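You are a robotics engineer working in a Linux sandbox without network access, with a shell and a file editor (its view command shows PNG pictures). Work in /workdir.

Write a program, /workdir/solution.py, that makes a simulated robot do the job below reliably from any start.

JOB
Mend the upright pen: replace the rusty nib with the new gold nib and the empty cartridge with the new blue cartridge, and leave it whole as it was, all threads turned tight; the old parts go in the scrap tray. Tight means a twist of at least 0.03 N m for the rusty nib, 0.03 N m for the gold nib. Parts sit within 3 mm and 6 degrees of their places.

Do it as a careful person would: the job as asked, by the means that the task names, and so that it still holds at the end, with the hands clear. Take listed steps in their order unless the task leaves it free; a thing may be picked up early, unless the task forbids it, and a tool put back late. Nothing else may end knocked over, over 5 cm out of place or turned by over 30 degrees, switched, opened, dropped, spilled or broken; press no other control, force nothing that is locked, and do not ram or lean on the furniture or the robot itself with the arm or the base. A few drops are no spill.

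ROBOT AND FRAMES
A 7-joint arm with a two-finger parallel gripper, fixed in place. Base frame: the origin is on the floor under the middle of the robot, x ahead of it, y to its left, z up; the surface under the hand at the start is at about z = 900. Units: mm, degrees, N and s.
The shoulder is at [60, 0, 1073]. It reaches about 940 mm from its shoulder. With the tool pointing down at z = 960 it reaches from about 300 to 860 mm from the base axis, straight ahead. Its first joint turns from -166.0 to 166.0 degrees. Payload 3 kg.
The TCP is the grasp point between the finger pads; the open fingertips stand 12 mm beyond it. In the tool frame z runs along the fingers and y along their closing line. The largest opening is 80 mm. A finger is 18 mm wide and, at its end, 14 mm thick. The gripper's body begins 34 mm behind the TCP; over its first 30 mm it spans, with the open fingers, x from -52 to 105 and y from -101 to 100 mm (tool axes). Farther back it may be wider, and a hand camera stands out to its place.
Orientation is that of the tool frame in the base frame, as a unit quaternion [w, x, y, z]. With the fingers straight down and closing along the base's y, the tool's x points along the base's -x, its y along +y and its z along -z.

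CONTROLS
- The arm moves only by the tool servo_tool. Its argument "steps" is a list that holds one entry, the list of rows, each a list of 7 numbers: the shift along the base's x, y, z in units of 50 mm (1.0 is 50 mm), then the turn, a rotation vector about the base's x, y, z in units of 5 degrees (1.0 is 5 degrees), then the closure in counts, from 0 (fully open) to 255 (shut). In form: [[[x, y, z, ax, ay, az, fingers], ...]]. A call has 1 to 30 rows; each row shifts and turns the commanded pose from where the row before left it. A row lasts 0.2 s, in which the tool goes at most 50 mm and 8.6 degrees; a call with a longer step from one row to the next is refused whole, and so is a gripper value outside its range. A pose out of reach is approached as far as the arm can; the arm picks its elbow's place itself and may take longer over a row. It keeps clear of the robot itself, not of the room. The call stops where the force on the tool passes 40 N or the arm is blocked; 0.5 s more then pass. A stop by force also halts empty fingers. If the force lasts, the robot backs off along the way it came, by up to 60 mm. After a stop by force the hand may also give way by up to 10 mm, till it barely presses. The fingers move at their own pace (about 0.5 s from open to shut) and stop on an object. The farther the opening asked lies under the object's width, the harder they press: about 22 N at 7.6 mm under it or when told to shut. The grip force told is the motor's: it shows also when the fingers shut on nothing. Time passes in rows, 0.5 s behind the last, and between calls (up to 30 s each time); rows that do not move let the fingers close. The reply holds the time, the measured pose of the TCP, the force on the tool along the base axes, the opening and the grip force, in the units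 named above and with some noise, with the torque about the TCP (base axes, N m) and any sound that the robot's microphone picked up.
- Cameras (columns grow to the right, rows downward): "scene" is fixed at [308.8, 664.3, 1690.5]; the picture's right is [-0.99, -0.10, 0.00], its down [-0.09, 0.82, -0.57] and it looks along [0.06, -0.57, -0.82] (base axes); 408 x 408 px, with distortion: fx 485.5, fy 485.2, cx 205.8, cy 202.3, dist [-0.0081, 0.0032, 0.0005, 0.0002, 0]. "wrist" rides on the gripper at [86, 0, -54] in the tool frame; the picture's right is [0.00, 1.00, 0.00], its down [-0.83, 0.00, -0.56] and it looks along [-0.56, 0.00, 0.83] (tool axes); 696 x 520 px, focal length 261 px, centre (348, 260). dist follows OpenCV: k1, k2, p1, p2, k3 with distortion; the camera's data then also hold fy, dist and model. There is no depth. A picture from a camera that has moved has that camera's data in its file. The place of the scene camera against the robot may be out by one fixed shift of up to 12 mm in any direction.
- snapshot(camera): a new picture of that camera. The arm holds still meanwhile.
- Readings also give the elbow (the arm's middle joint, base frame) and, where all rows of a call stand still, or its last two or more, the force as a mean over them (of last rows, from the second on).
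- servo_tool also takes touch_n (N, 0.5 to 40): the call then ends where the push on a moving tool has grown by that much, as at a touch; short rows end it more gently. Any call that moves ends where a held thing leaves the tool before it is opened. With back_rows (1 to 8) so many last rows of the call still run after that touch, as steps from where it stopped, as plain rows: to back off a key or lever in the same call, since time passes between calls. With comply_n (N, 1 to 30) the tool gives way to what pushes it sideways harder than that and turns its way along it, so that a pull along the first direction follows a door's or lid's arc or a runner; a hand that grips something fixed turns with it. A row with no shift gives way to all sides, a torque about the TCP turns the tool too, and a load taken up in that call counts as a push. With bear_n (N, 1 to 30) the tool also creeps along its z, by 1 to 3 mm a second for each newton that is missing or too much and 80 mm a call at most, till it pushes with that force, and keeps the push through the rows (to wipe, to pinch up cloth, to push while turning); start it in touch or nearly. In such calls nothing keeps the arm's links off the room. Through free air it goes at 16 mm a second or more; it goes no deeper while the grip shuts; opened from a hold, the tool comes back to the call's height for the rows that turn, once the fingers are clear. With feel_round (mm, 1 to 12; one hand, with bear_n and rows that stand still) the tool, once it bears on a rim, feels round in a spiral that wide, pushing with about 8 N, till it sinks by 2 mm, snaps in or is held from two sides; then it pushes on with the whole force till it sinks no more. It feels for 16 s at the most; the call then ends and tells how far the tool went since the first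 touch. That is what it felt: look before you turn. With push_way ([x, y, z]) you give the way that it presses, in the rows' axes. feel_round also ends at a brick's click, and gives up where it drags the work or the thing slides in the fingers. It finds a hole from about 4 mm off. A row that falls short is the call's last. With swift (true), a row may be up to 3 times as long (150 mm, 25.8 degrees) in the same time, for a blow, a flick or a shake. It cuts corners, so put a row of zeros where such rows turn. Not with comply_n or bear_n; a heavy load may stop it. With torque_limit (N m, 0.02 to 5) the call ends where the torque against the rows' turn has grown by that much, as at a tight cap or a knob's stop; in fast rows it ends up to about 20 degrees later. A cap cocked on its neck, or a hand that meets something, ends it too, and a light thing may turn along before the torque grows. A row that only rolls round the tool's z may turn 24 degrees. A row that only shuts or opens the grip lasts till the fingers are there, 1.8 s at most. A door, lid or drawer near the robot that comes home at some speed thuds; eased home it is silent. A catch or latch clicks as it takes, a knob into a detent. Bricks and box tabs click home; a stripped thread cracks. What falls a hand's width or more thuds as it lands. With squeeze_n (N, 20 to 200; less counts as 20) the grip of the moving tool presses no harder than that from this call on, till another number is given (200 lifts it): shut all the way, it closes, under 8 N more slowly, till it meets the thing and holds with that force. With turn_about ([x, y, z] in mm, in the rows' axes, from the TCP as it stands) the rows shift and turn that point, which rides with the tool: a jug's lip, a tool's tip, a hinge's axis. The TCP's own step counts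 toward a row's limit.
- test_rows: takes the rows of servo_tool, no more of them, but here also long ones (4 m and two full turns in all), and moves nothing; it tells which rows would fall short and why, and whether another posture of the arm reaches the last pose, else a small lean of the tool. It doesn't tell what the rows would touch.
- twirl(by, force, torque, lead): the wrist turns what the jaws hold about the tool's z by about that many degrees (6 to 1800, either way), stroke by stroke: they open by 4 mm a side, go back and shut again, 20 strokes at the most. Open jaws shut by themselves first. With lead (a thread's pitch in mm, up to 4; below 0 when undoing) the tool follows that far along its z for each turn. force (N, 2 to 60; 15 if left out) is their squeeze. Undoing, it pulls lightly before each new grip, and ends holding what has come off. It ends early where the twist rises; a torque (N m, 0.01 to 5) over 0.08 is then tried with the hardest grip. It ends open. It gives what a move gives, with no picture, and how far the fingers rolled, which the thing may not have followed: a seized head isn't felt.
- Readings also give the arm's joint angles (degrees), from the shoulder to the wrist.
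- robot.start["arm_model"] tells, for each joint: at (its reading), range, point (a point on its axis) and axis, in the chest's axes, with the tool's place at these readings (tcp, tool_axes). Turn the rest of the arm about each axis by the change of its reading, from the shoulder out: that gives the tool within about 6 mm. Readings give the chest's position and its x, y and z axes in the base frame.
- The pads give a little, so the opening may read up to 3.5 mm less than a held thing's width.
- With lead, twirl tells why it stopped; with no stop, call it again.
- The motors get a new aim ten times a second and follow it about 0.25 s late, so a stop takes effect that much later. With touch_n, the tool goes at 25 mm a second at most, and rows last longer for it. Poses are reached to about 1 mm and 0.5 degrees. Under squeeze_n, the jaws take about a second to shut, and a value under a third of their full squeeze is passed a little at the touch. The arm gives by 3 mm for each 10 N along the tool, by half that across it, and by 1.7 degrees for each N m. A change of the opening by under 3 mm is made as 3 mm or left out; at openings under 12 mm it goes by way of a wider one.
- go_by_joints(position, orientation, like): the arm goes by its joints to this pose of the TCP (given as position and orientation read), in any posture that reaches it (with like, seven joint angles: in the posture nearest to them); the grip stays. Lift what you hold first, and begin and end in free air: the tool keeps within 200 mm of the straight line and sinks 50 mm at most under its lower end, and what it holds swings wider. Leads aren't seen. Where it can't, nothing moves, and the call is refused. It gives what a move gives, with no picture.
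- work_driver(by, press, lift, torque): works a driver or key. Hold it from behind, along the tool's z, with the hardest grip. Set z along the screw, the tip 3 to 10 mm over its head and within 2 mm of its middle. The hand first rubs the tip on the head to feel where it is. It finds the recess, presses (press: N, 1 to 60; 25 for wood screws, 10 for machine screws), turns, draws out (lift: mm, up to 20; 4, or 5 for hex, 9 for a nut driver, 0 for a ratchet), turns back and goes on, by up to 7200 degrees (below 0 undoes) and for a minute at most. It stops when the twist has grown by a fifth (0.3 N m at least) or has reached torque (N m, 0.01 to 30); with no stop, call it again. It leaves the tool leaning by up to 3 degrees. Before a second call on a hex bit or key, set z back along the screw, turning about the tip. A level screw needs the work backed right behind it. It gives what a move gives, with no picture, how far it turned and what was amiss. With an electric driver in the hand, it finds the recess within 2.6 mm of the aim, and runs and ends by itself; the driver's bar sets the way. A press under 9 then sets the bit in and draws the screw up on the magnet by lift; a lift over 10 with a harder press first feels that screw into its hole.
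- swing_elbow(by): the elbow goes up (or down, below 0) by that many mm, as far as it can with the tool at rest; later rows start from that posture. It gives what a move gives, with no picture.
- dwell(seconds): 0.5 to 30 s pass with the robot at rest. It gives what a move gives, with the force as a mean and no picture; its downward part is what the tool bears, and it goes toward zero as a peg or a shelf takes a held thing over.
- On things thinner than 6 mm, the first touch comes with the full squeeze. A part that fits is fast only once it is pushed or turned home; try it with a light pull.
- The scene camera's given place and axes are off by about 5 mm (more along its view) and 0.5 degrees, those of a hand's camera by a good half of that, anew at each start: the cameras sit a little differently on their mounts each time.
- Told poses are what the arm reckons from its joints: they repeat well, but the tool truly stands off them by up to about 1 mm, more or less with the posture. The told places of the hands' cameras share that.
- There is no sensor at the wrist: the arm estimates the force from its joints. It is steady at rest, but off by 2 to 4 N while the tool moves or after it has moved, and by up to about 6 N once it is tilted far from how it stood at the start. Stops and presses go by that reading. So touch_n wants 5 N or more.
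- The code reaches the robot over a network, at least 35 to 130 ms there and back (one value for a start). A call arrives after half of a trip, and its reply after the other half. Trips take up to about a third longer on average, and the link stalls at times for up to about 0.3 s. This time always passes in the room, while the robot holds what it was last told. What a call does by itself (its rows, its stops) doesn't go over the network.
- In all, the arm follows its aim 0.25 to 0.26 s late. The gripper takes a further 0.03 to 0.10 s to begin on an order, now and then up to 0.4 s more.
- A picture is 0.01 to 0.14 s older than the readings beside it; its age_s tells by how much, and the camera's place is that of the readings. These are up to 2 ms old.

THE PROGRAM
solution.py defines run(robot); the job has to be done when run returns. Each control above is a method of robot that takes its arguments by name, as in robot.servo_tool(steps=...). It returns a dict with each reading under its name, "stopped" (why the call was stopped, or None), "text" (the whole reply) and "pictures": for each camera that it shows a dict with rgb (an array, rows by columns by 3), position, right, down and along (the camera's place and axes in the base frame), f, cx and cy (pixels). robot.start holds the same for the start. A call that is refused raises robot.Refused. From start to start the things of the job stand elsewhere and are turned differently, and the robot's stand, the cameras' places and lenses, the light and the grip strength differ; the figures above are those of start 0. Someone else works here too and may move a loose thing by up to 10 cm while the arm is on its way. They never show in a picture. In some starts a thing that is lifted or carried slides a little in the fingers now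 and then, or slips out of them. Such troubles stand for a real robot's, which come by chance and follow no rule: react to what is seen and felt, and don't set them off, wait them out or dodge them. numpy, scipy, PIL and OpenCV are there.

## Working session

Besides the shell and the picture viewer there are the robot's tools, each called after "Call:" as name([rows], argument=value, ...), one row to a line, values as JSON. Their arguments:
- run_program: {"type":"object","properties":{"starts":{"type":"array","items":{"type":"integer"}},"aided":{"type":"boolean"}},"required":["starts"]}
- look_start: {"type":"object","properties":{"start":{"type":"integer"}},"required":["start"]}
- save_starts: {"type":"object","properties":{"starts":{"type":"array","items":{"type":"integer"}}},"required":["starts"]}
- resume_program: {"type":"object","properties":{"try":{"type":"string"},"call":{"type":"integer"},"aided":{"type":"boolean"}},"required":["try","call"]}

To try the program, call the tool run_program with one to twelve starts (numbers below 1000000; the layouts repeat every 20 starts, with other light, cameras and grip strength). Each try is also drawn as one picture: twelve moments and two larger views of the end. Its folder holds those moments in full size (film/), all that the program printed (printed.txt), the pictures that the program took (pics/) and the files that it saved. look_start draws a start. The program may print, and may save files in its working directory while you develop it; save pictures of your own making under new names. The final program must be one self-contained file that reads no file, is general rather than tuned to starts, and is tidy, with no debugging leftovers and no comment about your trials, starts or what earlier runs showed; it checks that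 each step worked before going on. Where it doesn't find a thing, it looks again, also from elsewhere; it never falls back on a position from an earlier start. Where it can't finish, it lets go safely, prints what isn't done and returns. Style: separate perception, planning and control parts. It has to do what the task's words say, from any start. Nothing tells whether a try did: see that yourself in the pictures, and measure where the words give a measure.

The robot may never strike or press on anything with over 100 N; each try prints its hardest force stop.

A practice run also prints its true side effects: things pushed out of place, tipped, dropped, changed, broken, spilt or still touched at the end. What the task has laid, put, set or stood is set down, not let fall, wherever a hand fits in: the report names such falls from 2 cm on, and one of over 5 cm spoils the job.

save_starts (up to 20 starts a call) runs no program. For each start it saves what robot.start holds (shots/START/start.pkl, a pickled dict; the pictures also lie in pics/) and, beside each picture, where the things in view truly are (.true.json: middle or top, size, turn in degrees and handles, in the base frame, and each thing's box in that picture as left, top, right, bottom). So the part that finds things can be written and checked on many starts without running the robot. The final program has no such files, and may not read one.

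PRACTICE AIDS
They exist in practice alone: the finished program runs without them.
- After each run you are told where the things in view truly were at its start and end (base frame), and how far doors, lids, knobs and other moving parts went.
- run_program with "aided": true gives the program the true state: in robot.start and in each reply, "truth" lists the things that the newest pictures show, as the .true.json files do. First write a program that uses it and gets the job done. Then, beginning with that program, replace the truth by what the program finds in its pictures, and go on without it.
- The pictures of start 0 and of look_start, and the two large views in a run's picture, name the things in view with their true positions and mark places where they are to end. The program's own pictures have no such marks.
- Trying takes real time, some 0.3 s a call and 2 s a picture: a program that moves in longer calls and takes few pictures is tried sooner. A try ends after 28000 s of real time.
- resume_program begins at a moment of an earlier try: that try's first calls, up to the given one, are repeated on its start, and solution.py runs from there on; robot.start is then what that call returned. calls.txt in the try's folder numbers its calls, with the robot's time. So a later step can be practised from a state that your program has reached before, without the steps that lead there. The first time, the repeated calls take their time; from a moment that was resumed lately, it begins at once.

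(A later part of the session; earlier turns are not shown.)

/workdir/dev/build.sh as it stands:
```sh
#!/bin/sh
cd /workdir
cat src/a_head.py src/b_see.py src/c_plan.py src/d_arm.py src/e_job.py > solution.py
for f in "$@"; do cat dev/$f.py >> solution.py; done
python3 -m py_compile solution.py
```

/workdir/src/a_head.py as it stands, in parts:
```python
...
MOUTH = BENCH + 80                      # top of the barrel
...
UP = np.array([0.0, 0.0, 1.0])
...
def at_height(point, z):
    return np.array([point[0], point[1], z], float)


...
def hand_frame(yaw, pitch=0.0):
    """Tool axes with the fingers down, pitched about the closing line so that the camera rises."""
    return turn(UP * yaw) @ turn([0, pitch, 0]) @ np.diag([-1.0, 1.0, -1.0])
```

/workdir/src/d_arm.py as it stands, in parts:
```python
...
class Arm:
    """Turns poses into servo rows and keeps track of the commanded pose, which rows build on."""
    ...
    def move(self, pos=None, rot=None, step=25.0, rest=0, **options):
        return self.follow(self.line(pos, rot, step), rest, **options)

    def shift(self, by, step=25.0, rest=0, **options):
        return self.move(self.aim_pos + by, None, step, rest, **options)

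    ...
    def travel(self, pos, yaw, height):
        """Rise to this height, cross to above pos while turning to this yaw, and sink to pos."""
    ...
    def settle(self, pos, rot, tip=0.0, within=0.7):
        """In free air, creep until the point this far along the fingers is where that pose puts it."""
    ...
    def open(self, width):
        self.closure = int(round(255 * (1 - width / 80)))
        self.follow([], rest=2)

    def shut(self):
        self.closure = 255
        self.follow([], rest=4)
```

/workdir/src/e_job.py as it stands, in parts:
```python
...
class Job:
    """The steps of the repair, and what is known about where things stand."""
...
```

```bash
cd /workdir && sed -n '/> pull_old_cartridge/,$p' runs/039_start2/trace.txt | cut -c1-250
```

```text
> pull_old_cartridge
  > measure_barrel -44.94
    #104 servo t 189.2 [369.2, 311.1, 1064.6] F [-0.82, 0.36, 0.65] w 25.8
    #105 snap [369.2, 311.1, 1064.6] rusty nib [373, 177, 910] y37.0 t90
    #106 servo t 192.9 [369.3, 310.7, 1063.9] F [-1.91, -0.71, -0.53] w 25.8
    #107 snap [369.3, 310.7, 1063.9] 
    < fit_rods [[[369.7, 310.5, 0.0]],0.96]
  > pull_off empty cartridge -44.94 7 8.50 [10,30,58]
    > grip empty cartridge [369.7, 310.5, 994.5] -44.94
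      #108 servo t 194.2 [369.3, 310.8, 1063.9] F [-2.27, -1.11, -0.66] w 20.7
      #109 servo t 195.9 [369.8, 311.1, 1019.4] F [-0.62, -0.59, 1.0] w 20.7
      #110 servo t 197.7 [369.5, 311.2, 993.8] F [-0.9, 0.0, 1.0] w 20.7
      #111 servo t 198.7 [369.7, 310.2, 993.8] F [-2.6, -0.2, -0.1] w 20.7
      #112 servo t 200.2 [369.7, 310.2, 993.8] F [-2.68, -0.32, 0.01] w 6.1
    < grip True
    > lean 7 4 8.50
      #113 servo t 201.6 [374.1, 313.9, 994.4] F [-2.17, -1.02, -0.4] w 6.1
      #114 servo t 202.8 [374.1, 314.7, 994.5] F [-0.49, -0.71, 2.74] w 6.1
      #115 servo t 203.9 [375.0, 315.2, 994.2] F [-1.56, -0.04, 4.81] w 6.1
      #116 servo t 205.1 [375.7, 316.1, 994.1] F [-2.81, -1.16, 3.25] w 6.1
      #117 servo t 206.3 [376.0, 316.7, 994.0] F [-4.66, -3.15, 3.33] w 6.1
      #118 servo t 207.5 [376.3, 316.3, 994.0] F [-3.99, -4.01, 2.65] w 6.1
      #119 servo t 208.6 [376.1, 316.2, 993.9] F [-9.22, -9.76, 5.98] w 6.1
    < lean 8.50
      #120 snap [376.1, 316.2, 993.9] empty cartridge [374, 313, 963] y-113.0 t7; pen barrel [372, 312, 943] y-111.0 t6
    < band 972.50
    #121 servo t 209.9 [376.8, 317.1, 1000.5] F [-7.3, -6.4, -4.5] w 6.1
      #122 snap [376.8, 317.1, 1000.5] empty cartridge [374, 314, 969] y-112.0 t8
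    < band 972.00
    #123 servo t 211.6 [379.4, 320.0, 1021.4] F [-3.9, -4.3, -1.9] w 6.1
      #124 snap [379.4, 320.0, 1021.4] empty cartridge [376, 316, 990] y-112.0 t10
    < band 971.50
    #125 servo t 213.9 [383.0, 324.2, 1050.8] F [-1.6, -1.2, 0.7] w 6.1
      #126 snap [383.0, 324.2, 1050.8] empty cartridge [380, 321, 1020] y-112.0 t9; pen barrel [371, 311, 943] y-111.0 t4
    < band 971.75
    > straighten
      #127 servo t 215.9 [369.3, 310.3, 1052.8] F [-3.6, -1.4, -0.6] w 6.1
  > lift empty cartridge
    #128 servo t 217.1 [369.5, 310.6, 1084.2] F [-0.3, -0.5, -0.1] w 6.1
  > scrap -20
    > measure_tray
      #129 servo t 219.7 [366.5, 157.2, 1083.4] F [-1.56, 0.13, -0.41] w 6.1
      #130 snap [366.5, 157.2, 1083.4] empty cartridge [367, 157, 1052] y-113.0 t1
      > find_tray [V] [366.5, 157.6, 0.0]
        < spot_tray [[372.5, 157.6, 0.0],90]
    #131 servo t 221.9 [382.0, 128.2, 1083.4] F [-1.46, 0.01, 0.7] w 6.1
    #132 servo t 223.7 [382.3, 128.7, 1083.8] F [-2.0, 0.4, 0.7] w 6.1
    #133 servo t 225.8 [381.6, 128.4, 976.2] F [-1.0, 1.2, -0.4] w 6.1
    #134 servo t 228.8 [392.3, 117.2, 935.0] F [-1.1, -1.9, 3.9] w 6.1
    > release empty cartridge
      #135 servo t 230.0 [392.2, 118.3, 933.7] F [-1.11, 0.76, 1.79] w 21.1
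    #136 servo t 232.3 [391.8, 118.0, 1065.6] F [-2.7, 1.4, 0.0] w 21.1
    #137 servo t 234.1 [391.9, 117.7, 1065.1] F [-0.2, -0.2, 0.3] w 21.1
> fit_new_cartridge
  > take_from_block blue cartridge
    > measure_seat blue cartridge None
      < choose_yaw 45.84
      #138 servo t 238.1 [327.0, 478.2, 1065.4] F [-1.19, -0.56, 0.03] w 21.1
      #139 snap [327.0, 478.2, 1065.4] empty cartridge [374, 136, 908] y-135.0 t90
      #140 servo t 241.6 [326.9, 478.2, 1065.4] F [-2.7, -1.11, 0.07] w 21.1
      #141 snap [326.9, 478.2, 1065.4] 
      < fit_rods [[[326.8, 478.7, 0.0]],1.00]
    < measure_seat [[326.8, 478.7, 0.0],45.84,[V,V]]
    > grip blue cartridge [326.8, 478.7, 973.0] 45.84
      #142 servo t 242.7 [327.0, 478.2, 1065.5] F [-2.99, -1.32, -0.12] w 21.1
      #143 servo t 244.7 [326.5, 478.3, 999.7] F [-0.71, -0.88, 0.68] w 21.1
      #144 servo t 246.4 [327.0, 478.2, 973.0] F [-1.3, 0.0, -0.6] w 21.1
      #145 servo t 248.0 [327.0, 478.2, 973.1] F [-1.29, -0.01, -0.45] w 6.1
    < grip True
    > lift blue cartridge
      #146 servo t 250.6 [327.1, 478.2, 1083.5] F [-3.7, 0.0, 0.2] w 6.1
  < take_from_block 45.84
  > measure_barrel 45.84
    #147 servo t 253.9 [370.2, 309.8, 1083.2] F [-1.22, -1.06, -0.85] w 6.1
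    #148 snap [370.2, 309.8, 1083.2] blue cartridge [370, 310, 1051] y-170.0 t0
    #149 servo t 257.6 [369.8, 310.1, 1083.3] F [-3.28, 0.0, -1.17] w 6.1
    #150 snap [369.8, 310.1, 1083.3] blue cartridge [370, 310, 1051] y-90.0 t0
    < fit_rods [[[371.1, 311.9, 0.0]],0.91]
  > lower_into [371.1, 311.9, 0.0] 45.84 980.00 7
    #151 servo t 259.3 [371.2, 311.4, 1066.2] F [-1.44, -0.44, 0.77] w 6.1
    #152 servo t 260.3 [371.8, 311.6, 1060.2] F [-1.9, -0.1, 1.0] w 6.1
    #153 servo t 261.5 [371.8, 312.1, 1057.5] F [-2.3, -1.5, 0.7] w 6.1
    #154 servo t 262.4 [371.7, 312.2, 1056.6] F [-2.7, -0.2, -0.3] w 6.1
    #155 servo t 264.6 [371.2, 311.9, 1042.7] F [-1.4, -1.7, 3.1] w 6.1
  > push_down 994.00 26
    #156 servo t 266.8 [373.4, 314.6, 1039.8] F [-2.5, -1.3, 3.6] w 6.1 stopped in row 8: the force on the tool changed by as much as was asked; the commanded pose now lies on the row's line, as far alo
  > release blue cartridge
    #157 servo t 268.0 [373.4, 314.6, 1039.8] F [-2.51, -1.36, 0.14] w 21.1
  > press_home blue cartridge
    #158 servo t 268.8 [371.4, 311.3, 1031.8] F [-1.0, -0.6, -0.1] w 21.1
    #159 servo t 270.3 [371.5, 311.4, 1031.9] F [-1.0, -0.63, -0.14] w 0.0
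    #160 servo t 271.3 [371.4, 312.3, 1025.7] F [-1.9, -0.6, -0.9] w 0.0
    #161 servo t 272.3 [371.3, 312.2, 1023.7] F [-1.7, -1.1, 0.1] w 0.0
    #162 servo t 273.3 [371.3, 312.2, 1022.8] F [-1.5, 0.2, 0.9] w 0.0
    > push_down 1010.30 20
      #163 servo t 277.4 [371.3, 312.2, 998.5] F [-0.9, -1.3, 2.1] w 0.0
    #164 servo t 278.4 [371.4, 312.0, 1024.2] F [-2.6, -2.3, 0.7] w 0.0
    #165 servo t 279.4 [371.1, 312.1, 1022.9] F [-2.1, -1.9, 0.0] w 0.0
    > push_down 1010.30 30
      #166 servo t 284.0 [371.3, 311.8, 993.8] F [-2.8, 0.4, 2.6] w 0.0
    #167 servo t 285.0 [370.6, 311.9, 1022.8] F [-2.2, -1.2, -0.7] w 0.0
> stand_clear
  #168 servo t 286.6 [371.1, 311.0, 1135.0] F [-0.7, -1.3, -1.1] w 0.0
```

```bash
cd /workdir && sed -n '/> fit_new_cartridge/,$p' runs/039_start1/trace.txt | cut -c1-200
```

```text
> fit_new_cartridge
  > take_from_block blue cartridge
    > measure_seat blue cartridge None
      < choose_yaw -51.10
      #146 servo t 244.7 [372.7, 479.1, 1064.9] F [-1.38, 1.22, 0.44] w 21.3
      #147 snap [372.7, 479.1, 1064.9] 
      #148 servo t 248.2 [373.0, 479.2, 1065.3] F [-1.74, 0.77, 0.33] w 21.3
      #149 snap [373.0, 479.2, 1065.3] empty cartridge [423, 186, 908] y-141.0 t90
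      < fit_rods [[[372.4, 479.5, 0.0]],1.00]
    < measure_seat [[372.4, 479.5, 0.0],-51.10,[V,V]]
    > grip blue cartridge [372.4, 479.5, 973.0] -51.10
      #150 servo t 249.2 [372.9, 479.2, 1065.3] F [-1.75, 0.9, 0.42] w 21.3
      #151 servo t 251.2 [373.2, 478.6, 999.5] F [-2.3, 1.3, 1.65] w 21.3
      #152 servo t 253.0 [372.7, 478.7, 973.2] F [-2.1, 1.4, 1.0] w 21.3
      #153 servo t 253.9 [372.7, 479.9, 973.5] F [-2.2, 0.8, 0.9] w 21.3
      #154 servo t 255.5 [372.8, 479.9, 973.4] F [-2.12, 0.96, 0.93] w 5.9
    < grip True
    > lift blue cartridge
      #155 servo t 258.1 [372.9, 479.5, 1083.5] F [-1.7, 0.1, 0.2] w 5.9
  < take_from_block -51.10
  > measure_barrel -45.00
    #156 servo t 261.6 [419.9, 359.3, 1083.2] F [-1.4, 0.85, 1.14] w 6.3
    #157 snap [419.9, 359.3, 1083.2] blue cartridge [420, 359, 1051] y7.0 t0
    #158 servo t 265.1 [420.0, 359.3, 1083.3] F [-0.61, 0.47, -0.34] w 6.3
    #159 snap [420.0, 359.3, 1083.3] blue cartridge [420, 359, 1051] y-73.0 t0
    < fit_rods [[[419.4, 360.0, 0.0]],0.68]
  > lower_into [419.4, 360.0, 0.0] -45.00 980.00 7
    #160 servo t 266.8 [419.7, 359.3, 1066.5] F [-0.7, 1.13, 0.4] w 6.3
    #161 servo t 267.8 [419.3, 360.1, 1059.7] F [-0.7, 0.6, 0.6] w 6.3
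    #162 servo t 268.8 [419.3, 360.3, 1057.8] F [-0.3, 0.6, 1.3] w 6.3
    #163 servo t 269.7 [419.3, 360.2, 1056.8] F [-0.4, 0.6, 1.4] w 6.3
    #164 servo t 271.9 [419.2, 360.5, 1041.1] F [-1.8, 1.0, 1.5] w 6.3
  > push_down 994.00 26
    #165 servo t 277.7 [421.7, 362.0, 993.2] F [-2.6, 0.2, 1.5] w 6.6 stopped in row 26: the force on the tool changed by as much as was asked; the commanded pose now lies on the row's line, as far al
  > release blue cartridge
    #166 servo t 278.9 [421.7, 362.0, 992.7] F [-1.41, 0.42, 1.75] w 21.3
  > press_home blue cartridge
    #167 servo t 279.8 [419.4, 360.5, 1031.7] F [-0.9, -0.3, -0.6] w 21.3
    #168 servo t 281.4 [419.5, 360.4, 1031.6] F [-0.94, -0.3, -0.54] w 0.0
    #169 servo t 282.4 [419.7, 360.6, 1026.3] F [-1.0, -0.1, 1.5] w 0.0
    #170 servo t 283.3 [419.8, 360.1, 1023.3] F [-0.7, -0.2, 1.5] w 0.0
    #171 servo t 284.3 [419.3, 360.0, 1022.8] F [-0.5, -0.2, 0.6] w 0.0
    > push_down 1010.30 20
      #172 servo t 288.1 [419.7, 360.6, 1010.7] F [-0.1, 0.8, 1.3] w 0.0 stopped in row 17: the force on the tool changed by as much as was asked; the commanded pose now lies on the row's line, as far
    #173 servo t 288.9 [418.4, 359.5, 1022.0] F [-0.5, 1.3, 0.0] w 0.0
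> screw_new_nib
  > take_from_block gold nib
    > measure_seat gold nib None
      < choose_yaw -48.41
      #174 servo t 292.5 [366.5, 522.8, 1064.4] F [-0.81, -0.1, 0.45] w 0.0
      #175 snap [366.5, 522.8, 1064.4] blue cartridge [420, 361, 962] y-73.0 t0
      #176 servo t 295.9 [366.4, 523.2, 1064.7] F [-0.69, -0.43, -0.64] w 0.0
      #177 snap [366.4, 523.2, 1064.7] 
      < fit_rods [[[367.8, 524.4, 0.0]],1.00]
    < measure_seat [[367.8, 524.4, 0.0],-48.41,[V,V]]
    > grip gold nib [367.8, 524.4, 959.5] -48.41
      #178 servo t 297.2 [366.5, 523.2, 1064.8] F [-0.75, -0.35, -0.71] w 25.9
      #179 servo t 298.9 [367.5, 523.2, 1012.3] F [-0.6, 0.44, 1.93] w 25.9
      #180 servo t 301.7 [367.5, 522.7, 959.4] F [-0.7, 0.9, 1.0] w 25.9
      #181 servo t 302.7 [367.3, 524.0, 959.4] F [-1.0, 0.9, 0.4] w 25.9
      #182 servo t 304.2 [367.3, 524.0, 959.4] F [-1.01, 0.81, 0.25] w 11.9
    < grip True
    > lift gold nib
      #183 servo t 306.6 [366.9, 523.6, 1065.1] F [-0.7, 0.8, -0.9] w 11.9
  < take_from_block -48.41
  > measure_barrel 210.04
    #184 servo t 312.6 [418.0, 361.4, 1064.4] F [-2.77, 1.65, 0.35] w 11.9
    #185 snap [418.0, 361.4, 1064.4] gold nib [418, 361, 1063] y95.0 t1; pen cap [376, 434, 955] y-103.0 t0; spares block [372, 479, 915] y-83.0 t0
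    #186 servo t 316.0 [418.0, 361.3, 1064.4] F [-0.81, -0.1, 0.92] w 11.9
    #187 snap [418.0, 361.3, 1064.4] gold nib [418, 361, 1063] y175.0 t1
    < fit_rods [[[419.8, 360.1, 0.0]],0.80]
  > lower_into [419.8, 360.1, 0.0] 210.04 998.00 15
    #188 servo t 317.7 [417.7, 360.5, 1050.3] F [-0.62, 0.99, 1.04] w 11.9
    #189 servo t 318.6 [419.4, 360.7, 1044.2] F [0.1, -0.5, 0.5] w 11.9
    #190 servo t 319.6 [419.4, 360.3, 1041.9] F [-0.1, -0.7, 1.0] w 11.9
    #191 servo t 320.6 [419.4, 360.3, 1040.6] F [-0.3, -0.6, 1.0] w 11.9
    #192 servo t 323.5 [419.5, 360.4, 1018.5] F [0.6, -0.3, 1.6] w 11.9
  > push_down 1012.50 5
    #193 servo t 325.9 [419.8, 360.7, 1012.0] F [0.4, 0.2, 1.7] w 11.9 stopped in row 9: the force on the tool changed by as much as was asked; the commanded pose now lies on the row's line, as far al
  > lean 3 4 6
    #194 servo t 327.5 [422.5, 354.8, 1012.2] F [-0.4, 1.38, 0.48] w 11.9
    #195 servo t 328.6 [423.8, 353.6, 1012.2] F [-1.03, 1.15, 2.92] w 11.9
    #196 servo t 329.8 [424.2, 352.8, 1012.4] F [-0.77, 1.12, 3.43] w 11.9
    #197 servo t 330.9 [424.2, 352.5, 1012.3] F [-0.6, 3.53, 3.18] w 11.9
  < lean 6.25
  #198 servo t 334.7 [423.8, 352.7, 1011.9] F [-1.3, 4.9, -0.1] w 11.9
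  > straighten
    #199 servo t 336.1 [420.2, 359.5, 1011.8] F [-1.3, -0.4, 0.3] w 11.9
  > regrip gold nib 240.00 1011.83
    #200 servo t 337.2 [420.0, 359.7, 1011.7] F [-1.49, -0.44, 0.39] w 25.9
    #201 servo t 340.0 [419.6, 359.5, 1011.6] F [-1.4, -0.1, 0.9] w 25.9
    #202 servo t 341.6 [419.7, 359.5, 1011.6] F [-1.34, -0.06, 0.97] w 12.2
  > lean 3 6.25 6
    #203 servo t 343.3 [423.7, 352.4, 1011.8] F [-2.81, 4.78, 0.56] w 12.2
  < lean 6.25
  #204 servo t 347.1 [424.3, 352.4, 1011.6] F [-0.5, 4.5, -0.2] w 12.2
  > straighten
    #205 servo t 348.6 [419.6, 359.8, 1011.6] F [-0.1, 1.5, 0.7] w 12.2
  > regrip gold nib 240.00 1011.17
    #206 servo t 349.7 [419.6, 359.7, 1011.6] F [-0.4, 0.77, 0.58] w 26.2
    #207 servo t 352.5 [419.4, 360.4, 1011.9] F [-0.9, 0.8, 0.2] w 26.2
    #208 servo t 354.1 [419.6, 360.2, 1011.9] F [-1.12, 1.0, 0.14] w 11.9
  > lean 3 6.25 6
    #209 servo t 355.8 [423.9, 352.7, 1011.8] F [-3.53, 4.47, 1.73] w 11.9
  < lean 6.25
  #210 servo t 359.7 [424.4, 352.9, 1011.5] F [-2.5, 4.8, 0.9] w 11.9
  > straighten
    #211 servo t 361.1 [420.4, 359.9, 1011.8] F [-0.7, 0.3, -0.3] w 11.9
  > regrip gold nib 240.00 1010.50
    #212 servo t 362.2 [420.3, 359.8, 1011.6] F [-0.69, 0.08, 0.05] w 25.9
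    #213 servo t 365.0 [420.1, 359.5, 1012.1] F [-1.8, 1.2, 0.1] w 25.9
    #214 servo t 365.9 [419.8, 359.7, 1011.1] F [-1.9, 1.5, 0.0] w 25.9
    #215 servo t 367.5 [420.0, 360.6, 1011.1] F [-1.78, 0.86, 0.1] w 11.9
  > lean 3 6.25 6
    #216 servo t 369.3 [424.1, 352.7, 1011.1] F [-0.99, 3.73, 2.96] w 11.9
  < lean 6.25
  #217 servo t 373.1 [424.0, 352.8, 1010.5] F [-2.8, 5.7, 1.3] w 11.9
  > straighten
    #218 servo t 374.4 [419.0, 360.4, 1010.6] F [-2.0, -0.2, -0.2] w 11.9
  > regrip gold nib 240.00 1009.83
    #219 servo t 375.6 [419.0, 360.5, 1010.6] F [-1.72, -0.04, -0.25] w 25.9
    #220 servo t 378.3 [419.4, 360.6, 1010.5] F [-2.0, 0.9, 0.9] w 25.9
    #221 servo t 379.9 [419.3, 360.6, 1010.6] F [-1.79, 0.92, 1.02] w 12.2
  > lean 6 6.25 8.00
    #222 servo t 381.7 [423.9, 352.7, 1010.8] F [-3.21, 3.25, 0.77] w 12.2
    #223 servo t 382.8 [424.2, 352.5, 1010.8] F [-4.34, 5.91, 0.96] w 12.2
    #224 servo t 384.0 [424.1, 352.3, 1010.7] F [-4.04, 6.37, 0.77] w 12.2
    #225 servo t 385.2 [424.0, 352.0, 1010.4] F [-5.66, 8.48, 2.88] w 12.2
  < lean 8.50
  #226 twirl t 414.0 [426.2, 352.7, 1010.5] F [-1.03, 0.5, 0.61] w 20.6 fingers rolled: 200.0 strokes: 5
  > straighten
    #227 servo t 415.4 [419.4, 360.2, 1010.4] F [-1.2, 0.1, 0.5] w 20.6
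  > regrip gold nib 146.82 1009.50
    #228 servo t 416.6 [419.4, 360.1, 1010.4] F [-1.22, -0.01, 0.57] w 25.5
    #229 servo t 418.5 [419.4, 360.4, 1010.2] F [-1.2, -0.8, 0.8] w 25.5
    #230 servo t 420.1 [419.7, 360.1, 1010.2] F [-1.15, -0.3, 0.8] w 11.9
  > lean 7 8.50 8.50
    #231 servo t 422.1 [425.7, 349.4, 1010.2] F [-2.83, 2.9, -0.24] w 11.9
  < lean 8.50
  #232 twirl t 439.1 [427.1, 350.8, 1011.8] F [-1.91, 1.48, 0.73] w 21.0 fingers rolled: 105.0 strokes: 3 stopped: the twist at the wrist rose to the torque asked for
  > straighten
    #233 servo t 440.4 [420.3, 360.5, 1012.5] F [-1.0, -0.7, 1.2] w 21.0
> put_cap_on
  > measure_seat cap
    < choose_yaw -33.15
    #234 servo t 443.2 [377.9, 434.3, 1068.6] F [-0.64, 0.84, 0.37] w 21.0
    #235 snap [377.9, 434.3, 1068.6] blue cartridge [419, 360, 962] y40.0 t0; gold nib [420, 360, 1008] y-72.0 t0; pen barrel [419, 360, 943] y3.0 t0
    #236 servo t 446.8 [378.3, 434.8, 1068.7] F [-1.23, -0.19, -0.55] w 21.0
    #237 snap [378.3, 434.8, 1068.7] 
    < fit_rods [[[377.8, 433.4, 0.0]],0.88]
  < measure_seat [[377.8, 433.4, 0.0],-33.15,[V,V]]
  #238 servo t 448.5 [378.4, 432.5, 1068.8] F [-1.44, -0.2, 0.08] w 21.0
  #239 snap [378.4, 432.5, 1068.8] 
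  #240 servo t 452.4 [378.5, 432.7, 1068.4] F [-2.21, 0.06, 0.49] w 21.0
  #241 snap [378.5, 432.7, 1068.4] 
  #242 servo t 456.2 [378.7, 433.1, 1068.4] F [-0.67, 1.1, 1.77] w 21.0
  #243 snap [378.7, 433.1, 1068.4] 
  #244 servo t 460.1 [377.9, 433.3, 1068.3] F [-0.44, 0.87, 1.04] w 21.0
  #245 snap [377.9, 433.3, 1068.3] 
  < spot_clip 169.74
  > take_from_block cap 169.74
    > measure_seat cap 169.74
      < choose_yaw -33.15
      #246 servo t 466.3 [378.1, 435.8, 1067.9] F [-0.88, 0.89, 0.4] w 21.0
      #247 snap [378.1, 435.8, 1067.9] 
      #248 servo t 469.8 [378.3, 435.7, 1067.9] F [-1.39, -0.31, 0.16] w 21.0
      #249 snap [378.3, 435.7, 1067.9] 
      < fit_rods [[[377.6, 433.3, 0.0]],0.79]
    < measure_seat [[377.6, 433.3, 0.0],-33.15,[V,V]]
    > grip cap [377.6, 433.3, 978.0] -33.15
      #250 servo t 470.9 [378.3, 435.7, 1067.9] F [-1.4, -0.36, 0.2] w 31.1
      #251 servo t 472.6 [378.5, 433.7, 1014.1] F [-1.1, 0.14, 0.11] w 31.1
      #252 servo t 474.8 [378.7, 433.7, 978.5] F [-0.5, 0.9, 1.9] w 31.1
      #253 servo t 475.8 [377.6, 433.7, 978.4] F [-0.3, 1.0, 1.5] w 31.1
      #254 servo t 477.3 [377.6, 433.7, 978.4] F [-0.44, 0.9, 1.52] w 16.4
    < grip True
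    > lift cap
      #255 servo t 480.5 [377.4, 433.6, 1125.0] F [-2.2, 0.3, -0.6] w 16.4
  < take_from_block -33.15
  > measure_barrel -20.98
    #256 servo t 484.4 [419.9, 360.0, 1124.3] F [-1.16, 1.1, 0.57] w 16.4
    #257 snap [419.9, 360.0, 1124.3] pen cap [419, 359, 1101] y-11.0 t1
    #258 servo t 487.9 [419.6, 360.5, 1124.8] F [-1.11, 0.31, 0.69] w 16.4
    #259 snap [419.6, 360.5, 1124.8] pen cap [418, 361, 1102] y-91.0 t1
    < fit_rods [[[419.1, 359.8, 0.0]],0.73]
  > lower_into [419.1, 359.8, 0.0] -20.98 1040.00 48
    #260 servo t 489.6 [418.7, 359.8, 1118.2] F [-0.59, 0.96, 2.02] w 16.4
    #261 servo t 490.5 [419.4, 359.9, 1111.9] F [-1.0, 0.7, 2.6] w 16.4
    #262 servo t 491.5 [419.3, 359.9, 1109.9] F [-1.6, 1.0, 2.4] w 16.4
    #263 servo t 492.4 [419.3, 359.8, 1108.9] F [-1.3, 0.7, 2.5] w 16.4
    #264 servo t 498.6 [419.2, 359.6, 1052.4] F [-1.5, -0.1, 1.8] w 16.4
  > push_down 1040.00 26
    #265 servo t 502.5 [420.2, 360.5, 1040.5] F [-0.8, 0.7, 4.5] w 16.1 heard: snap stopped in row 17: the force on the tool changed by as much as was asked; the commanded pose now lies on the row's l
  > release cap
    #266 servo t 503.7 [419.2, 359.7, 1039.5] F [-1.06, 1.23, 2.19] w 31.1
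  > press_home cap
    #267 servo t 504.6 [418.1, 358.4, 1087.7] F [-1.0, 1.6, 0.6] w 31.1
    #268 servo t 506.2 [418.0, 358.5, 1087.6] F [-1.2, 1.83, 0.51] w 0.0
    #269 servo t 507.3 [418.9, 359.4, 1082.0] F [-0.4, 1.9, 1.8] w 0.0
    #270 servo t 508.2 [419.0, 359.2, 1080.0] F [-0.1, 1.7, 1.8] w 0.0
    #271 servo t 509.2 [418.9, 360.7, 1079.1] F [-0.6, 1.4, 1.6] w 0.0
    #272 servo t 510.1 [418.9, 359.6, 1078.1] F [-0.9, 1.6, 1.6] w 0.0
    > push_down 1066.30 20
      #273 servo t 514.0 [420.0, 360.1, 1066.9] F [-1.2, 0.7, 3.5] w 0.0 stopped in row 16: the force on the tool changed by as much as was asked; the commanded pose now lies on the row's line, as far
    #274 servo t 514.7 [417.7, 358.9, 1077.9] F [-0.7, 1.8, 0.6] w 0.0
> stand_clear
  #275 servo t 515.9 [418.0, 358.8, 1152.5] F [-0.7, 1.2, 0.2] w 0.0
```

```bash
cd /workdir && grep -n " 25[0-9]\.\| 26[0-9]\." runs/039_start2/calls.txt; sed -i 's/state\[.n.\] += k != .test_rows./state["n"] += 1/' dev/trace.py; cat > dev/exp.py <<'E'

def show(arm, tag=''):
    r=arm.reply
    print(tag, r['position'], 'F', r.get('mean force', r['wrist_force']), 'w', r['width'], (r['stopped'] or '')[:20], *[l for l in r['text'].split('\n') if l.startswith('heard')])
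def truth(robot, names=('blue cartridge','pen barrel')):
    r=robot.snapshot(camera='wrist')
    print('   ', '; '.join('%s %s y%s t%s'%(t['name'],[int(c) for c in t['centre']],t.get('yaw'),t.get('tilt')) for t in r['truth'] if t['name'] in names and 'centre' in t))
E
cat > dev/e1.py <<'E'
def run(robot):
    arm=Arm(robot); arm.closure=255
    truth(robot)
    for k in range(10):
        arm.shift(-UP*1.5, rest=3); show(arm,k)
        if arm.force[2]>30: break
    truth(robot)
    arm.move(np.array([371.2,311.9,1044]), rest=3); show(arm,'back')
    arm.move(np.array([369.7,310.2,1044]), rest=3); show(arm,'centre')
    truth(robot)
    for k in range(14):
        arm.shift(-UP*1.5, rest=3); show(arm,k)
        if arm.force[2]>30: break
    truth(robot)
E
dev/build.sh exp e1
```

```text
149:149 250.6 s servo_tool
150:150 253.9 s servo_tool
151:151 254.0 s snapshot
152:152 257.6 s servo_tool
153:153 257.7 s snapshot
154:154 259.3 s servo_tool
155:155 260.3 s servo_tool
156:156 261.5 s servo_tool
157:157 262.4 s servo_tool
158:158 264.6 s servo_tool
159:159 266.8 s servo_tool
160:160 268.0 s servo_tool
161:161 268.8 s servo_tool
```

Call:
resume_program(try="runs/039_start2", call=158, aided=true)

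```text
start 2: the program ran to its end; ended at 299 s after 29 calls; force stops 0; side effects: pen ink is still touched; picture: runs/040_start2/film.png
truly, at the start (base frame, mm): blue cartridge middle [327.0, 478.0, 941.0], turned -92.0 degrees; gold nib middle [328.0, 523.0, 957.0], turned -92.0 degrees; pen cap middle [369.0, 310.0, 1017.0], turned -90.0 degrees; scrap tray top [370.0, 160.0, 904.0], turned -90.0 degrees; scrap tray middle [370.0, 160.0, 909.0], turned -90.0 degrees; pen barrel middle [370.0, 310.0, 943.0], turned -90.0 degrees; hot foil press lever middle [743.0, 73.0, 1222.0], turned to -0.0 degrees (shut 0.0, open 65.0); blank jotter middle [550.0, 15.0, 903.0], turned -91.0 degrees; hot foil press ram middle [755.0, 180.0, 1086.0], slid to -0.0 (shut 0.0, open 36.0)
truly, at the end (base frame, mm): blue cartridge middle [370.0, 309.0, 1008.0], turned -91.0 degrees; gold nib middle [328.0, 523.0, 957.0], turned -92.0 degrees; pen cap middle [325.0, 434.0, 955.0], turned -111.0 degrees; rusty nib middle [373.0, 177.0, 910.0], turned 37.0 degrees; scrap tray top [370.0, 160.0, 904.0], turned -90.0 degrees; pen barrel middle [368.0, 308.0, 943.0], turned -112.0 degrees; scrap tray middle [370.0, 160.0, 909.0], turned -90.0 degrees; spares block middle [327.0, 478.0, 915.0], turned -92.0 degrees; blank jotter middle [550.0, 395.0, 903.0], turned -94.0 degrees; blank jotter middle [550.0, 500.0, 903.0], turned -87.0 degrees; maker bench drawer one middle [397.0, 285.0, 750.0], slid to 0.0 (shut 0.0, open 331.0); blank jotter middle [550.0, 15.0, 903.0], turned -91.0 degrees; hot foil press power switch middle [770.0, 370.0, 986.0], turned to -45.0 degrees (shut -45.0, open 45.0); hot foil press die middle [755.0, 180.0, 969.0],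 slid to -0.0 (shut 0.0, open 18.0); hot foil press table middle [748.0, 180.0, 921.0], slid to 0.0 (shut 0.0, open 130.0); maker bench drawer two middle [397.0, 285.0, 604.0], slid to 0.0 (shut 0.0, open 331.0)
truly, parts that move: hot foil press lever turns from 0 (shut) to 65 (open) degrees: -0 at the start, -0 to -0 on the way, -0 at the end; hot foil press ram slides from 0 (shut) to 36 (open) mm: -0 at the start, -0 to -0 on the way, -0 at the end; maker bench drawer one slides from 0 (shut) to 331 (open) mm: 0 at the start, 0 to 0 on the way, 0 at the end; hot foil press die slides from 0 (shut) to 18 (open) mm: -0 at the start, -0 to -0 on the way, -0 at the end; hot foil press table slides from 0 (shut) to 130 (open) mm: 0 at the start, 0 to 0 on the way, 0 at the end; maker bench drawer two slides from 0 (shut) to 331 (open) mm: 0 at the start, 0 to 0 on the way, 0 at the end; hot foil press power switch turns from -45 (shut) to 45 (open) degrees: -45 at the start, -45 to -45 on the way, -45 at the end
    blue cartridge [371, 312, 1010] y-90.0 t0; pen barrel [371, 311, 943] y-111.0 t4
0 [371.3, 312.2, 1042.6] F [-1.83, -1.32, 5.5] w 6.1 
1 [371.8, 311.9, 1042.4] F [-2.91, -1.91, 11.14] w 6.1 
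2 [372.1, 312.4, 1042.3] F [-3.18, -1.43, 12.72] w 6.1 
3 [372.0, 312.3, 1041.6] F [-4.27, -0.76, 15.55] w 6.1 
4 [371.5, 312.7, 1040.8] F [-1.92, 0.38, 15.6] w 6.1 
5 [371.8, 312.5, 1036.4] F [-2.11, -0.47, 9.88] w 6.1 
6 [372.2, 312.9, 1034.9] F [-3.45, -0.28, 10.39] w 6.1 
7 [372.0, 312.3, 1033.9] F [-1.54, 0.03, 10.09] w 6.1 
8 [371.6, 312.4, 1032.9] F [-2.79, -0.62, 11.6] w 6.1 
9 [372.5, 313.0, 1032.7] F [-0.88, -0.13, 14.59] w 6.1 
    blue cartridge [370, 311, 1001] y-90.0 t7; pen barrel [369, 309, 943] y-110.0 t3
back [370.9, 312.1, 1042.3] F [-2.08, 0.31, -0.37] w 6.1 
centre [369.9, 310.1, 1042.3] F [-1.79, 0.35, 0.18] w 6.1 
    blue cartridge [368, 308, 1010] y-90.0 t6; pen barrel [369, 309, 943] y-108.0 t4
0 [369.9, 309.9, 1041.6] F [-1.14, 1.05, 1.93] w 6.1 
1 [370.1, 310.1, 1041.4] F [-1.38, 1.16, 5.51] w 6.1 
2 [370.2, 310.6, 1041.4] F [-2.03, 0.42, 7.59] w 6.1 
3 [370.2, 310.4, 1041.3] F [-2.67, 0.64, 8.83] w 6.1 
4 [369.8, 311.0, 1041.0] F [-2.99, -0.14, 11.85] w 6.1 
5 [370.8, 311.0, 1040.6] F [-1.89, -0.38, 15.4] w 6.1 
6 [371.6, 311.0, 1040.4] F [-0.85, 0.48, 16.89] w 6.1 
7 [371.7, 311.8, 1040.3] F [1.17, 1.04, 18.7] w 6.1 
8 [372.0, 312.4, 1040.0] F [0.17, 1.71, 23.43] w 6.1 
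9 [372.0, 312.2, 1040.0] F [0.93, 2.65, 26.03] w 6.1 
10 [373.0, 312.3, 1039.4] F [2.23, 4.07, 28.35] w 6.1 
11 [373.4, 312.7, 1039.0] F [2.98, 2.45, 27.77] w 6.1 
12 [373.6, 313.1, 1038.9] F [4.7, 3.68, 31.16] w 6.1 
    blue cartridge [370, 309, 1008] y-91.0 t12; pen barrel [368, 308, 943] y-112.0 t7
```

```bash
cd /workdir && grep -n " 23[0-9]\.\| 24[0-9]\." runs/039_start2/calls.txt; sed -n '/> fit_new_cartridge/,/> screw_new_nib/p' runs/039_start8/trace.txt | cut -c1-170 | sed -n '16,34p'; cat > dev/e2.py <<'E'
def run(robot):
    job=Job(robot); arm=job.arm
    job.pen=np.array([369.7,310.3,0]); job.pen_top=MOUTH
    TRUE,HANG,OFF=CFG
    yaw=45.84
    if TRUE:
        arm.open(30)
        arm.travel(at_height(job.pen,1000),-45,1065)
        arm.move(at_height(job.pen,974),step=5); arm.settle(at_height(job.pen,974),hand_frame(-45)); arm.shut(); show(arm,'barrel'); truth(robot)
        arm.shift(-UP*4,step=1,touch_n=6); show(arm)
        arm.open(21); truth(robot)
    arm.open(21)
    seat=np.array([326.8,478.7,0])
    arm.travel(at_height(seat,1000),yaw,1065)
    arm.move(at_height(seat,905+HANG),step=5,touch_n=10); arm.settle(at_height(seat,905+HANG),hand_frame(yaw)); arm.shut(); show(arm,'grip')
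    aim=job.pen+hand_frame(yaw)[:,0]*OFF
    arm.travel(at_height(aim,980+HANG+4),yaw,1085)
    arm.settle(at_height(aim,980+HANG+4),hand_frame(yaw),HANG,0.45); truth(robot)
    arm.move(at_height(arm.aim_pos,975+HANG),step=2,rest=2); show(arm)
    for k in range(12):
        arm.shift(-UP*3,step=1.5, rest=2); show(arm,k)
        if k%3==2: truth(robot)
        if arm.force[2]>30: break
    truth(robot)
E
echo "CFG=(True,68,0)" > dev/cfg.py; dev/build.sh exp cfg e2
```

```text
138:138 230.0 s servo_tool
139:139 232.3 s servo_tool
140:140 234.1 s servo_tool
141:141 238.1 s servo_tool
142:142 238.2 s snapshot
143:143 241.6 s servo_tool
144:144 241.7 s snapshot
145:145 242.7 s servo_tool
146:146 244.7 s servo_tool
147:147 246.4 s servo_tool
148:148 248.0 s servo_tool
    < grip True
    > lift blue cartridge
      #146 servo t 248.5 [56.2, 557.0, 1083.4] F [-0.6, -0.1, -0.8] w 6.4
  < take_from_block -2.54
  > measure_barrel -2.54
    #147 servo t 251.9 [184.6, 550.9, 1083.2] F [-1.35, 0.05, 0.9] w 6.4
    #148 snap [184.6, 550.9, 1083.2] blue cartridge [184, 551, 1050] y35.0 t0
    #149 servo t 255.4 [184.6, 551.1, 1082.9] F [-0.79, -0.87, -0.36] w 6.4
    #150 snap [184.6, 551.1, 1082.9] blue cartridge [184, 551, 1049] y-45.0 t0
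    < fit_rods [[[183.8, 551.1, 0.0]],0.86]
  > lower_into [183.8, 551.1, 0.0] -2.54 980.00 7
    #151 servo t 257.2 [184.6, 551.1, 1066.0] F [-1.99, 0.39, 0.18] w 6.4
    #152 servo t 258.1 [183.3, 550.9, 1059.9] F [-0.7, 1.4, 0.6] w 6.4
    #153 servo t 259.1 [184.5, 551.1, 1057.8] F [-1.1, 1.2, 1.8] w 6.4
    #154 servo t 260.1 [183.4, 550.9, 1056.4] F [-0.4, -0.5, 0.9] w 6.4
    #155 servo t 262.3 [183.3, 551.9, 1041.1] F [0.3, -0.7, 0.6] w 6.4
  > push_down 994.00 26
    #156 servo t 268.1 [184.6, 552.6, 992.2] F [-1.0, -1.3, 3.5] w 6.9 stopped in row 26: the force on the tool changed by as much as was asked; the commanded pose now li
  > release blue cartridge
```

Call:
resume_program(try="runs/039_start2", call=140, aided=true)

```text
start 2: the program ran to its end; ended at 278 s after 34 calls; force stops 0; side effects: pen ink is still touched; picture: runs/041_start2/film.png
truly, at the start (base frame, mm): blue cartridge middle [327.0, 478.0, 941.0], turned -92.0 degrees; gold nib middle [328.0, 523.0, 957.0], turned -92.0 degrees; pen cap middle [369.0, 310.0, 1017.0], turned -90.0 degrees; scrap tray top [370.0, 160.0, 904.0], turned -90.0 degrees; scrap tray middle [370.0, 160.0, 909.0], turned -90.0 degrees; pen barrel middle [370.0, 310.0, 943.0], turned -90.0 degrees; hot foil press lever middle [743.0, 73.0, 1222.0], turned to -0.0 degrees (shut 0.0, open 65.0); blank jotter middle [550.0, 15.0, 903.0], turned -91.0 degrees; hot foil press ram middle [755.0, 180.0, 1086.0], slid to -0.0 (shut 0.0, open 36.0)
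truly, at the end (base frame, mm): blue cartridge middle [371.0, 311.0, 982.0], turned -90.0 degrees; gold nib middle [328.0, 523.0, 957.0], turned -92.0 degrees; pen cap middle [325.0, 434.0, 955.0], turned -111.0 degrees; rusty nib middle [373.0, 177.0, 910.0], turned 37.0 degrees; scrap tray top [370.0, 160.0, 904.0], turned -90.0 degrees; pen barrel middle [370.0, 310.0, 943.0], turned -111.0 degrees; scrap tray middle [370.0, 160.0, 909.0], turned -90.0 degrees; spares block middle [327.0, 478.0, 915.0], turned -92.0 degrees; blank jotter middle [550.0, 395.0, 903.0], turned -94.0 degrees; maker bench drawer one middle [397.0, 285.0, 750.0], slid to 0.0 (shut 0.0, open 331.0); blank jotter middle [550.0, 500.0, 903.0], turned -87.0 degrees; blank jotter middle [550.0, 15.0, 903.0], turned -91.0 degrees; hot foil press die middle [755.0, 180.0, 969.0], slid to -0.0 (shut 0.0, open 18.0); hot foil press table middle [748.0, 180.0, 921.0], slid to 0.0 (shut 0.0, open 130.0); maker bench drawer two middle [397.0, 285.0, 604.0], slid to 0.0 (shut 0.0, open 331.0)
truly, parts that move: hot foil press lever turns from 0 (shut) to 65 (open) degrees: -0 at the start, -0 to -0 on the way, -0 at the end; hot foil press ram slides from 0 (shut) to 36 (open) mm: -0 at the start, -0 to -0 on the way, -0 at the end; maker bench drawer one slides from 0 (shut) to 331 (open) mm: 0 at the start, 0 to 0 on the way, 0 at the end; hot foil press die slides from 0 (shut) to 18 (open) mm: -0 at the start, -0 to -0 on the way, -0 at the end; hot foil press table slides from 0 (shut) to 130 (open) mm: 0 at the start, 0 to 0 on the way, 0 at the end; maker bench drawer two slides from 0 (shut) to 331 (open) mm: 0 at the start, 0 to 0 on the way, 0 at the end; hot foil press power switch turns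 from -45 (shut) to 45 (open) degrees: -45 at the start, -45 to -45 on the way, -45 at the end
barrel [369.8, 311.0, 974.6] F [-2.02, -0.32, -0.38] w 13.7 
    blue cartridge [327, 478, 941] y-92.0 t0; pen barrel [370, 310, 943] y-111.0 t1
 [369.7, 311.0, 974.6] F [-2.2, -0.9, -0.8] w 13.7 stopped in row 3: th
    blue cartridge [327, 478, 941] y-92.0 t0; pen barrel [370, 310, 943] y-111.0 t0
grip [326.5, 478.8, 973.0] F [-0.97, 0.05, -1.07] w 6.1 
    blue cartridge [370, 310, 1020] y-90.0 t0; pen barrel [370, 310, 943] y-111.0 t0
 [369.5, 310.2, 1042.6] F [-2.06, 0.45, 0.15] w 6.1 
0 [369.6, 310.2, 1039.9] F [-2.26, 0.45, -0.26] w 6.1 
1 [370.1, 310.7, 1039.4] F [-2.61, 0.96, 6.73] w 6.1 
2 [370.2, 310.5, 1038.3] F [-2.16, -0.39, 10.44] w 6.1 
    blue cartridge [370, 311, 1006] y-90.0 t0; pen barrel [370, 310, 943] y-111.0 t1
3 [370.0, 310.9, 1036.1] F [-2.26, -2.45, 11.25] w 6.1 
4 [370.6, 311.0, 1034.1] F [-2.96, -1.46, 13.66] w 6.1 
5 [370.7, 311.5, 1032.6] F [-2.37, 0.07, 16.86] w 6.1 
    blue cartridge [371, 312, 1000] y-90.0 t1; pen barrel [371, 311, 943] y-111.0 t1
6 [370.6, 311.3, 1029.6] F [-2.43, -1.15, 17.41] w 6.1 
7 [371.1, 311.0, 1027.0] F [-1.05, -0.48, 17.66] w 6.1 
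8 [370.6, 311.1, 1023.4] F [-2.46, 0.11, 17.96] w 6.1 
    blue cartridge [371, 311, 991] y-90.0 t0; pen barrel [370, 311, 943] y-111.0 t1
9 [370.9, 311.6, 1020.6] F [-3.37, -1.25, 16.48] w 6.1 
10 [370.9, 311.4, 1017.1] F [-2.42, -0.09, 17.04] w 6.1 
11 [370.7, 310.9, 1014.5] F [-0.98, -1.32, 17.38] w 6.1 
    blue cartridge [371, 311, 982] y-90.0 t0; pen barrel [370, 310, 943] y-111.0 t0
    blue cartridge [371, 311, 982] y-90.0 t0; pen barrel [370, 310, 943] y-111.0 t0
```

```bash
cd /workdir && echo "CFG=(True,59,1.5)" > dev/cfg.py; sed -i 's/for k in range(12):/for k in range(9):/' dev/e2.py; dev/build.sh exp cfg e2
```

```text
(no output)
```

Call:
resume_program(try="runs/039_start2", call=140, aided=true)

```text
start 2: the program ran to its end; ended at 272 s after 28 calls; force stops 0; side effects: pen ink is still touched; picture: runs/042_start2/film.png
truly, at the start (base frame, mm): blue cartridge middle [327.0, 478.0, 941.0], turned -92.0 degrees; gold nib middle [328.0, 523.0, 957.0], turned -92.0 degrees; pen cap middle [369.0, 310.0, 1017.0], turned -90.0 degrees; scrap tray top [370.0, 160.0, 904.0], turned -90.0 degrees; scrap tray middle [370.0, 160.0, 909.0], turned -90.0 degrees; pen barrel middle [370.0, 310.0, 943.0], turned -90.0 degrees; hot foil press lever middle [743.0, 73.0, 1222.0], turned to -0.0 degrees (shut 0.0, open 65.0); blank jotter middle [550.0, 15.0, 903.0], turned -91.0 degrees; hot foil press ram middle [755.0, 180.0, 1086.0], slid to -0.0 (shut 0.0, open 36.0)
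truly, at the end (base frame, mm): blue cartridge middle [370.0, 311.0, 991.0], turned -89.0 degrees; gold nib middle [328.0, 523.0, 957.0], turned -92.0 degrees; pen cap middle [324.0, 435.0, 955.0], turned -111.0 degrees; rusty nib middle [373.0, 177.0, 910.0], turned 37.0 degrees; scrap tray top [370.0, 160.0, 904.0], turned -90.0 degrees; pen barrel middle [370.0, 310.0, 943.0], turned -110.0 degrees; scrap tray middle [370.0, 160.0, 909.0], turned -90.0 degrees; spares block middle [327.0, 479.0, 915.0], turned -92.0 degrees; blank jotter middle [550.0, 395.0, 903.0], turned -94.0 degrees; maker bench drawer one middle [397.0, 285.0, 750.0], slid to 0.0 (shut 0.0, open 331.0); blank jotter middle [550.0, 500.0, 903.0], turned -87.0 degrees; blank jotter middle [550.0, 15.0, 903.0], turned -91.0 degrees; hot foil press die middle [755.0, 180.0, 969.0], slid to -0.0 (shut 0.0, open 18.0); hot foil press table middle [748.0, 180.0, 921.0], slid to 0.0 (shut 0.0, open 130.0); maker bench drawer two middle [397.0, 285.0, 604.0], slid to 0.0 (shut 0.0, open 331.0)
truly, parts that move: hot foil press lever turns from 0 (shut) to 65 (open) degrees: -0 at the start, -0 to -0 on the way, -0 at the end; hot foil press ram slides from 0 (shut) to 36 (open) mm: -0 at the start, -0 to -0 on the way, -0 at the end; maker bench drawer one slides from 0 (shut) to 331 (open) mm: 0 at the start, 0 to 0 on the way, 0 at the end; hot foil press table slides from 0 (shut) to 130 (open) mm: 0 at the start, 0 to 0 on the way, 0 at the end; maker bench drawer two slides from 0 (shut) to 331 (open) mm: 0 at the start, 0 to 0 on the way, 0 at the end; hot foil press power switch turns from -45 (shut) to 45 (open) degrees: -45 at the start, -45 to -45 on the way, -45 at the end; hot foil press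 die slides from 0 (shut) to 18 (open) mm: -0 at the start, -0 to -0 on the way, -0 at the end
barrel [369.8, 311.0, 974.6] F [-2.02, -0.33, -0.38] w 13.7 
    blue cartridge [327, 478, 941] y-92.0 t0; pen barrel [370, 310, 943] y-111.0 t1
 [369.7, 311.0, 974.6] F [-2.2, -0.9, -0.8] w 13.7 stopped in row 3: th
    blue cartridge [327, 478, 941] y-92.0 t0; pen barrel [370, 310, 943] y-111.0 t0
grip [326.2, 478.3, 963.6] F [-2.57, -1.7, 0.58] w 6.5 
    blue cartridge [369, 310, 1021] y-91.0 t0; pen barrel [370, 310, 943] y-111.0 t0
 [368.7, 309.2, 1034.4] F [-2.41, -0.13, 1.5] w 7.0 
0 [368.5, 309.3, 1030.7] F [-0.56, 0.02, -0.19] w 7.0 
1 [368.7, 309.6, 1029.9] F [-1.19, -2.16, 5.08] w 7.0 
2 [369.1, 310.2, 1029.6] F [-2.8, -1.5, 10.48] w 7.0 
    blue cartridge [369, 311, 1007] y-90.0 t1; pen barrel [370, 310, 943] y-111.0 t1
3 [369.4, 310.2, 1026.6] F [-1.68, -0.78, 10.32] w 7.0 
4 [369.3, 309.8, 1024.5] F [-1.75, -1.02, 13.8] w 7.0 
5 [369.4, 310.1, 1022.6] F [-2.87, -1.12, 15.42] w 7.0 
    blue cartridge [370, 310, 1000] y-89.0 t1; pen barrel [370, 310, 943] y-110.0 t0
6 [369.6, 309.9, 1019.8] F [-1.73, -0.99, 16.72] w 7.0 
7 [369.6, 310.0, 1016.9] F [-0.19, -1.73, 17.33] w 7.0 
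8 [369.3, 310.1, 1013.8] F [-0.21, -0.26, 16.38] w 7.0 
    blue cartridge [370, 311, 991] y-89.0 t1; pen barrel [370, 310, 943] y-110.0 t0
    blue cartridge [370, 311, 991] y-89.0 t1; pen barrel [370, 310, 943] y-110.0 t0
```

```bash
cd /workdir && echo "CFG=(True,59,-2.0)" > dev/cfg.py; dev/build.sh exp cfg e2
```

```text
(no output)
```

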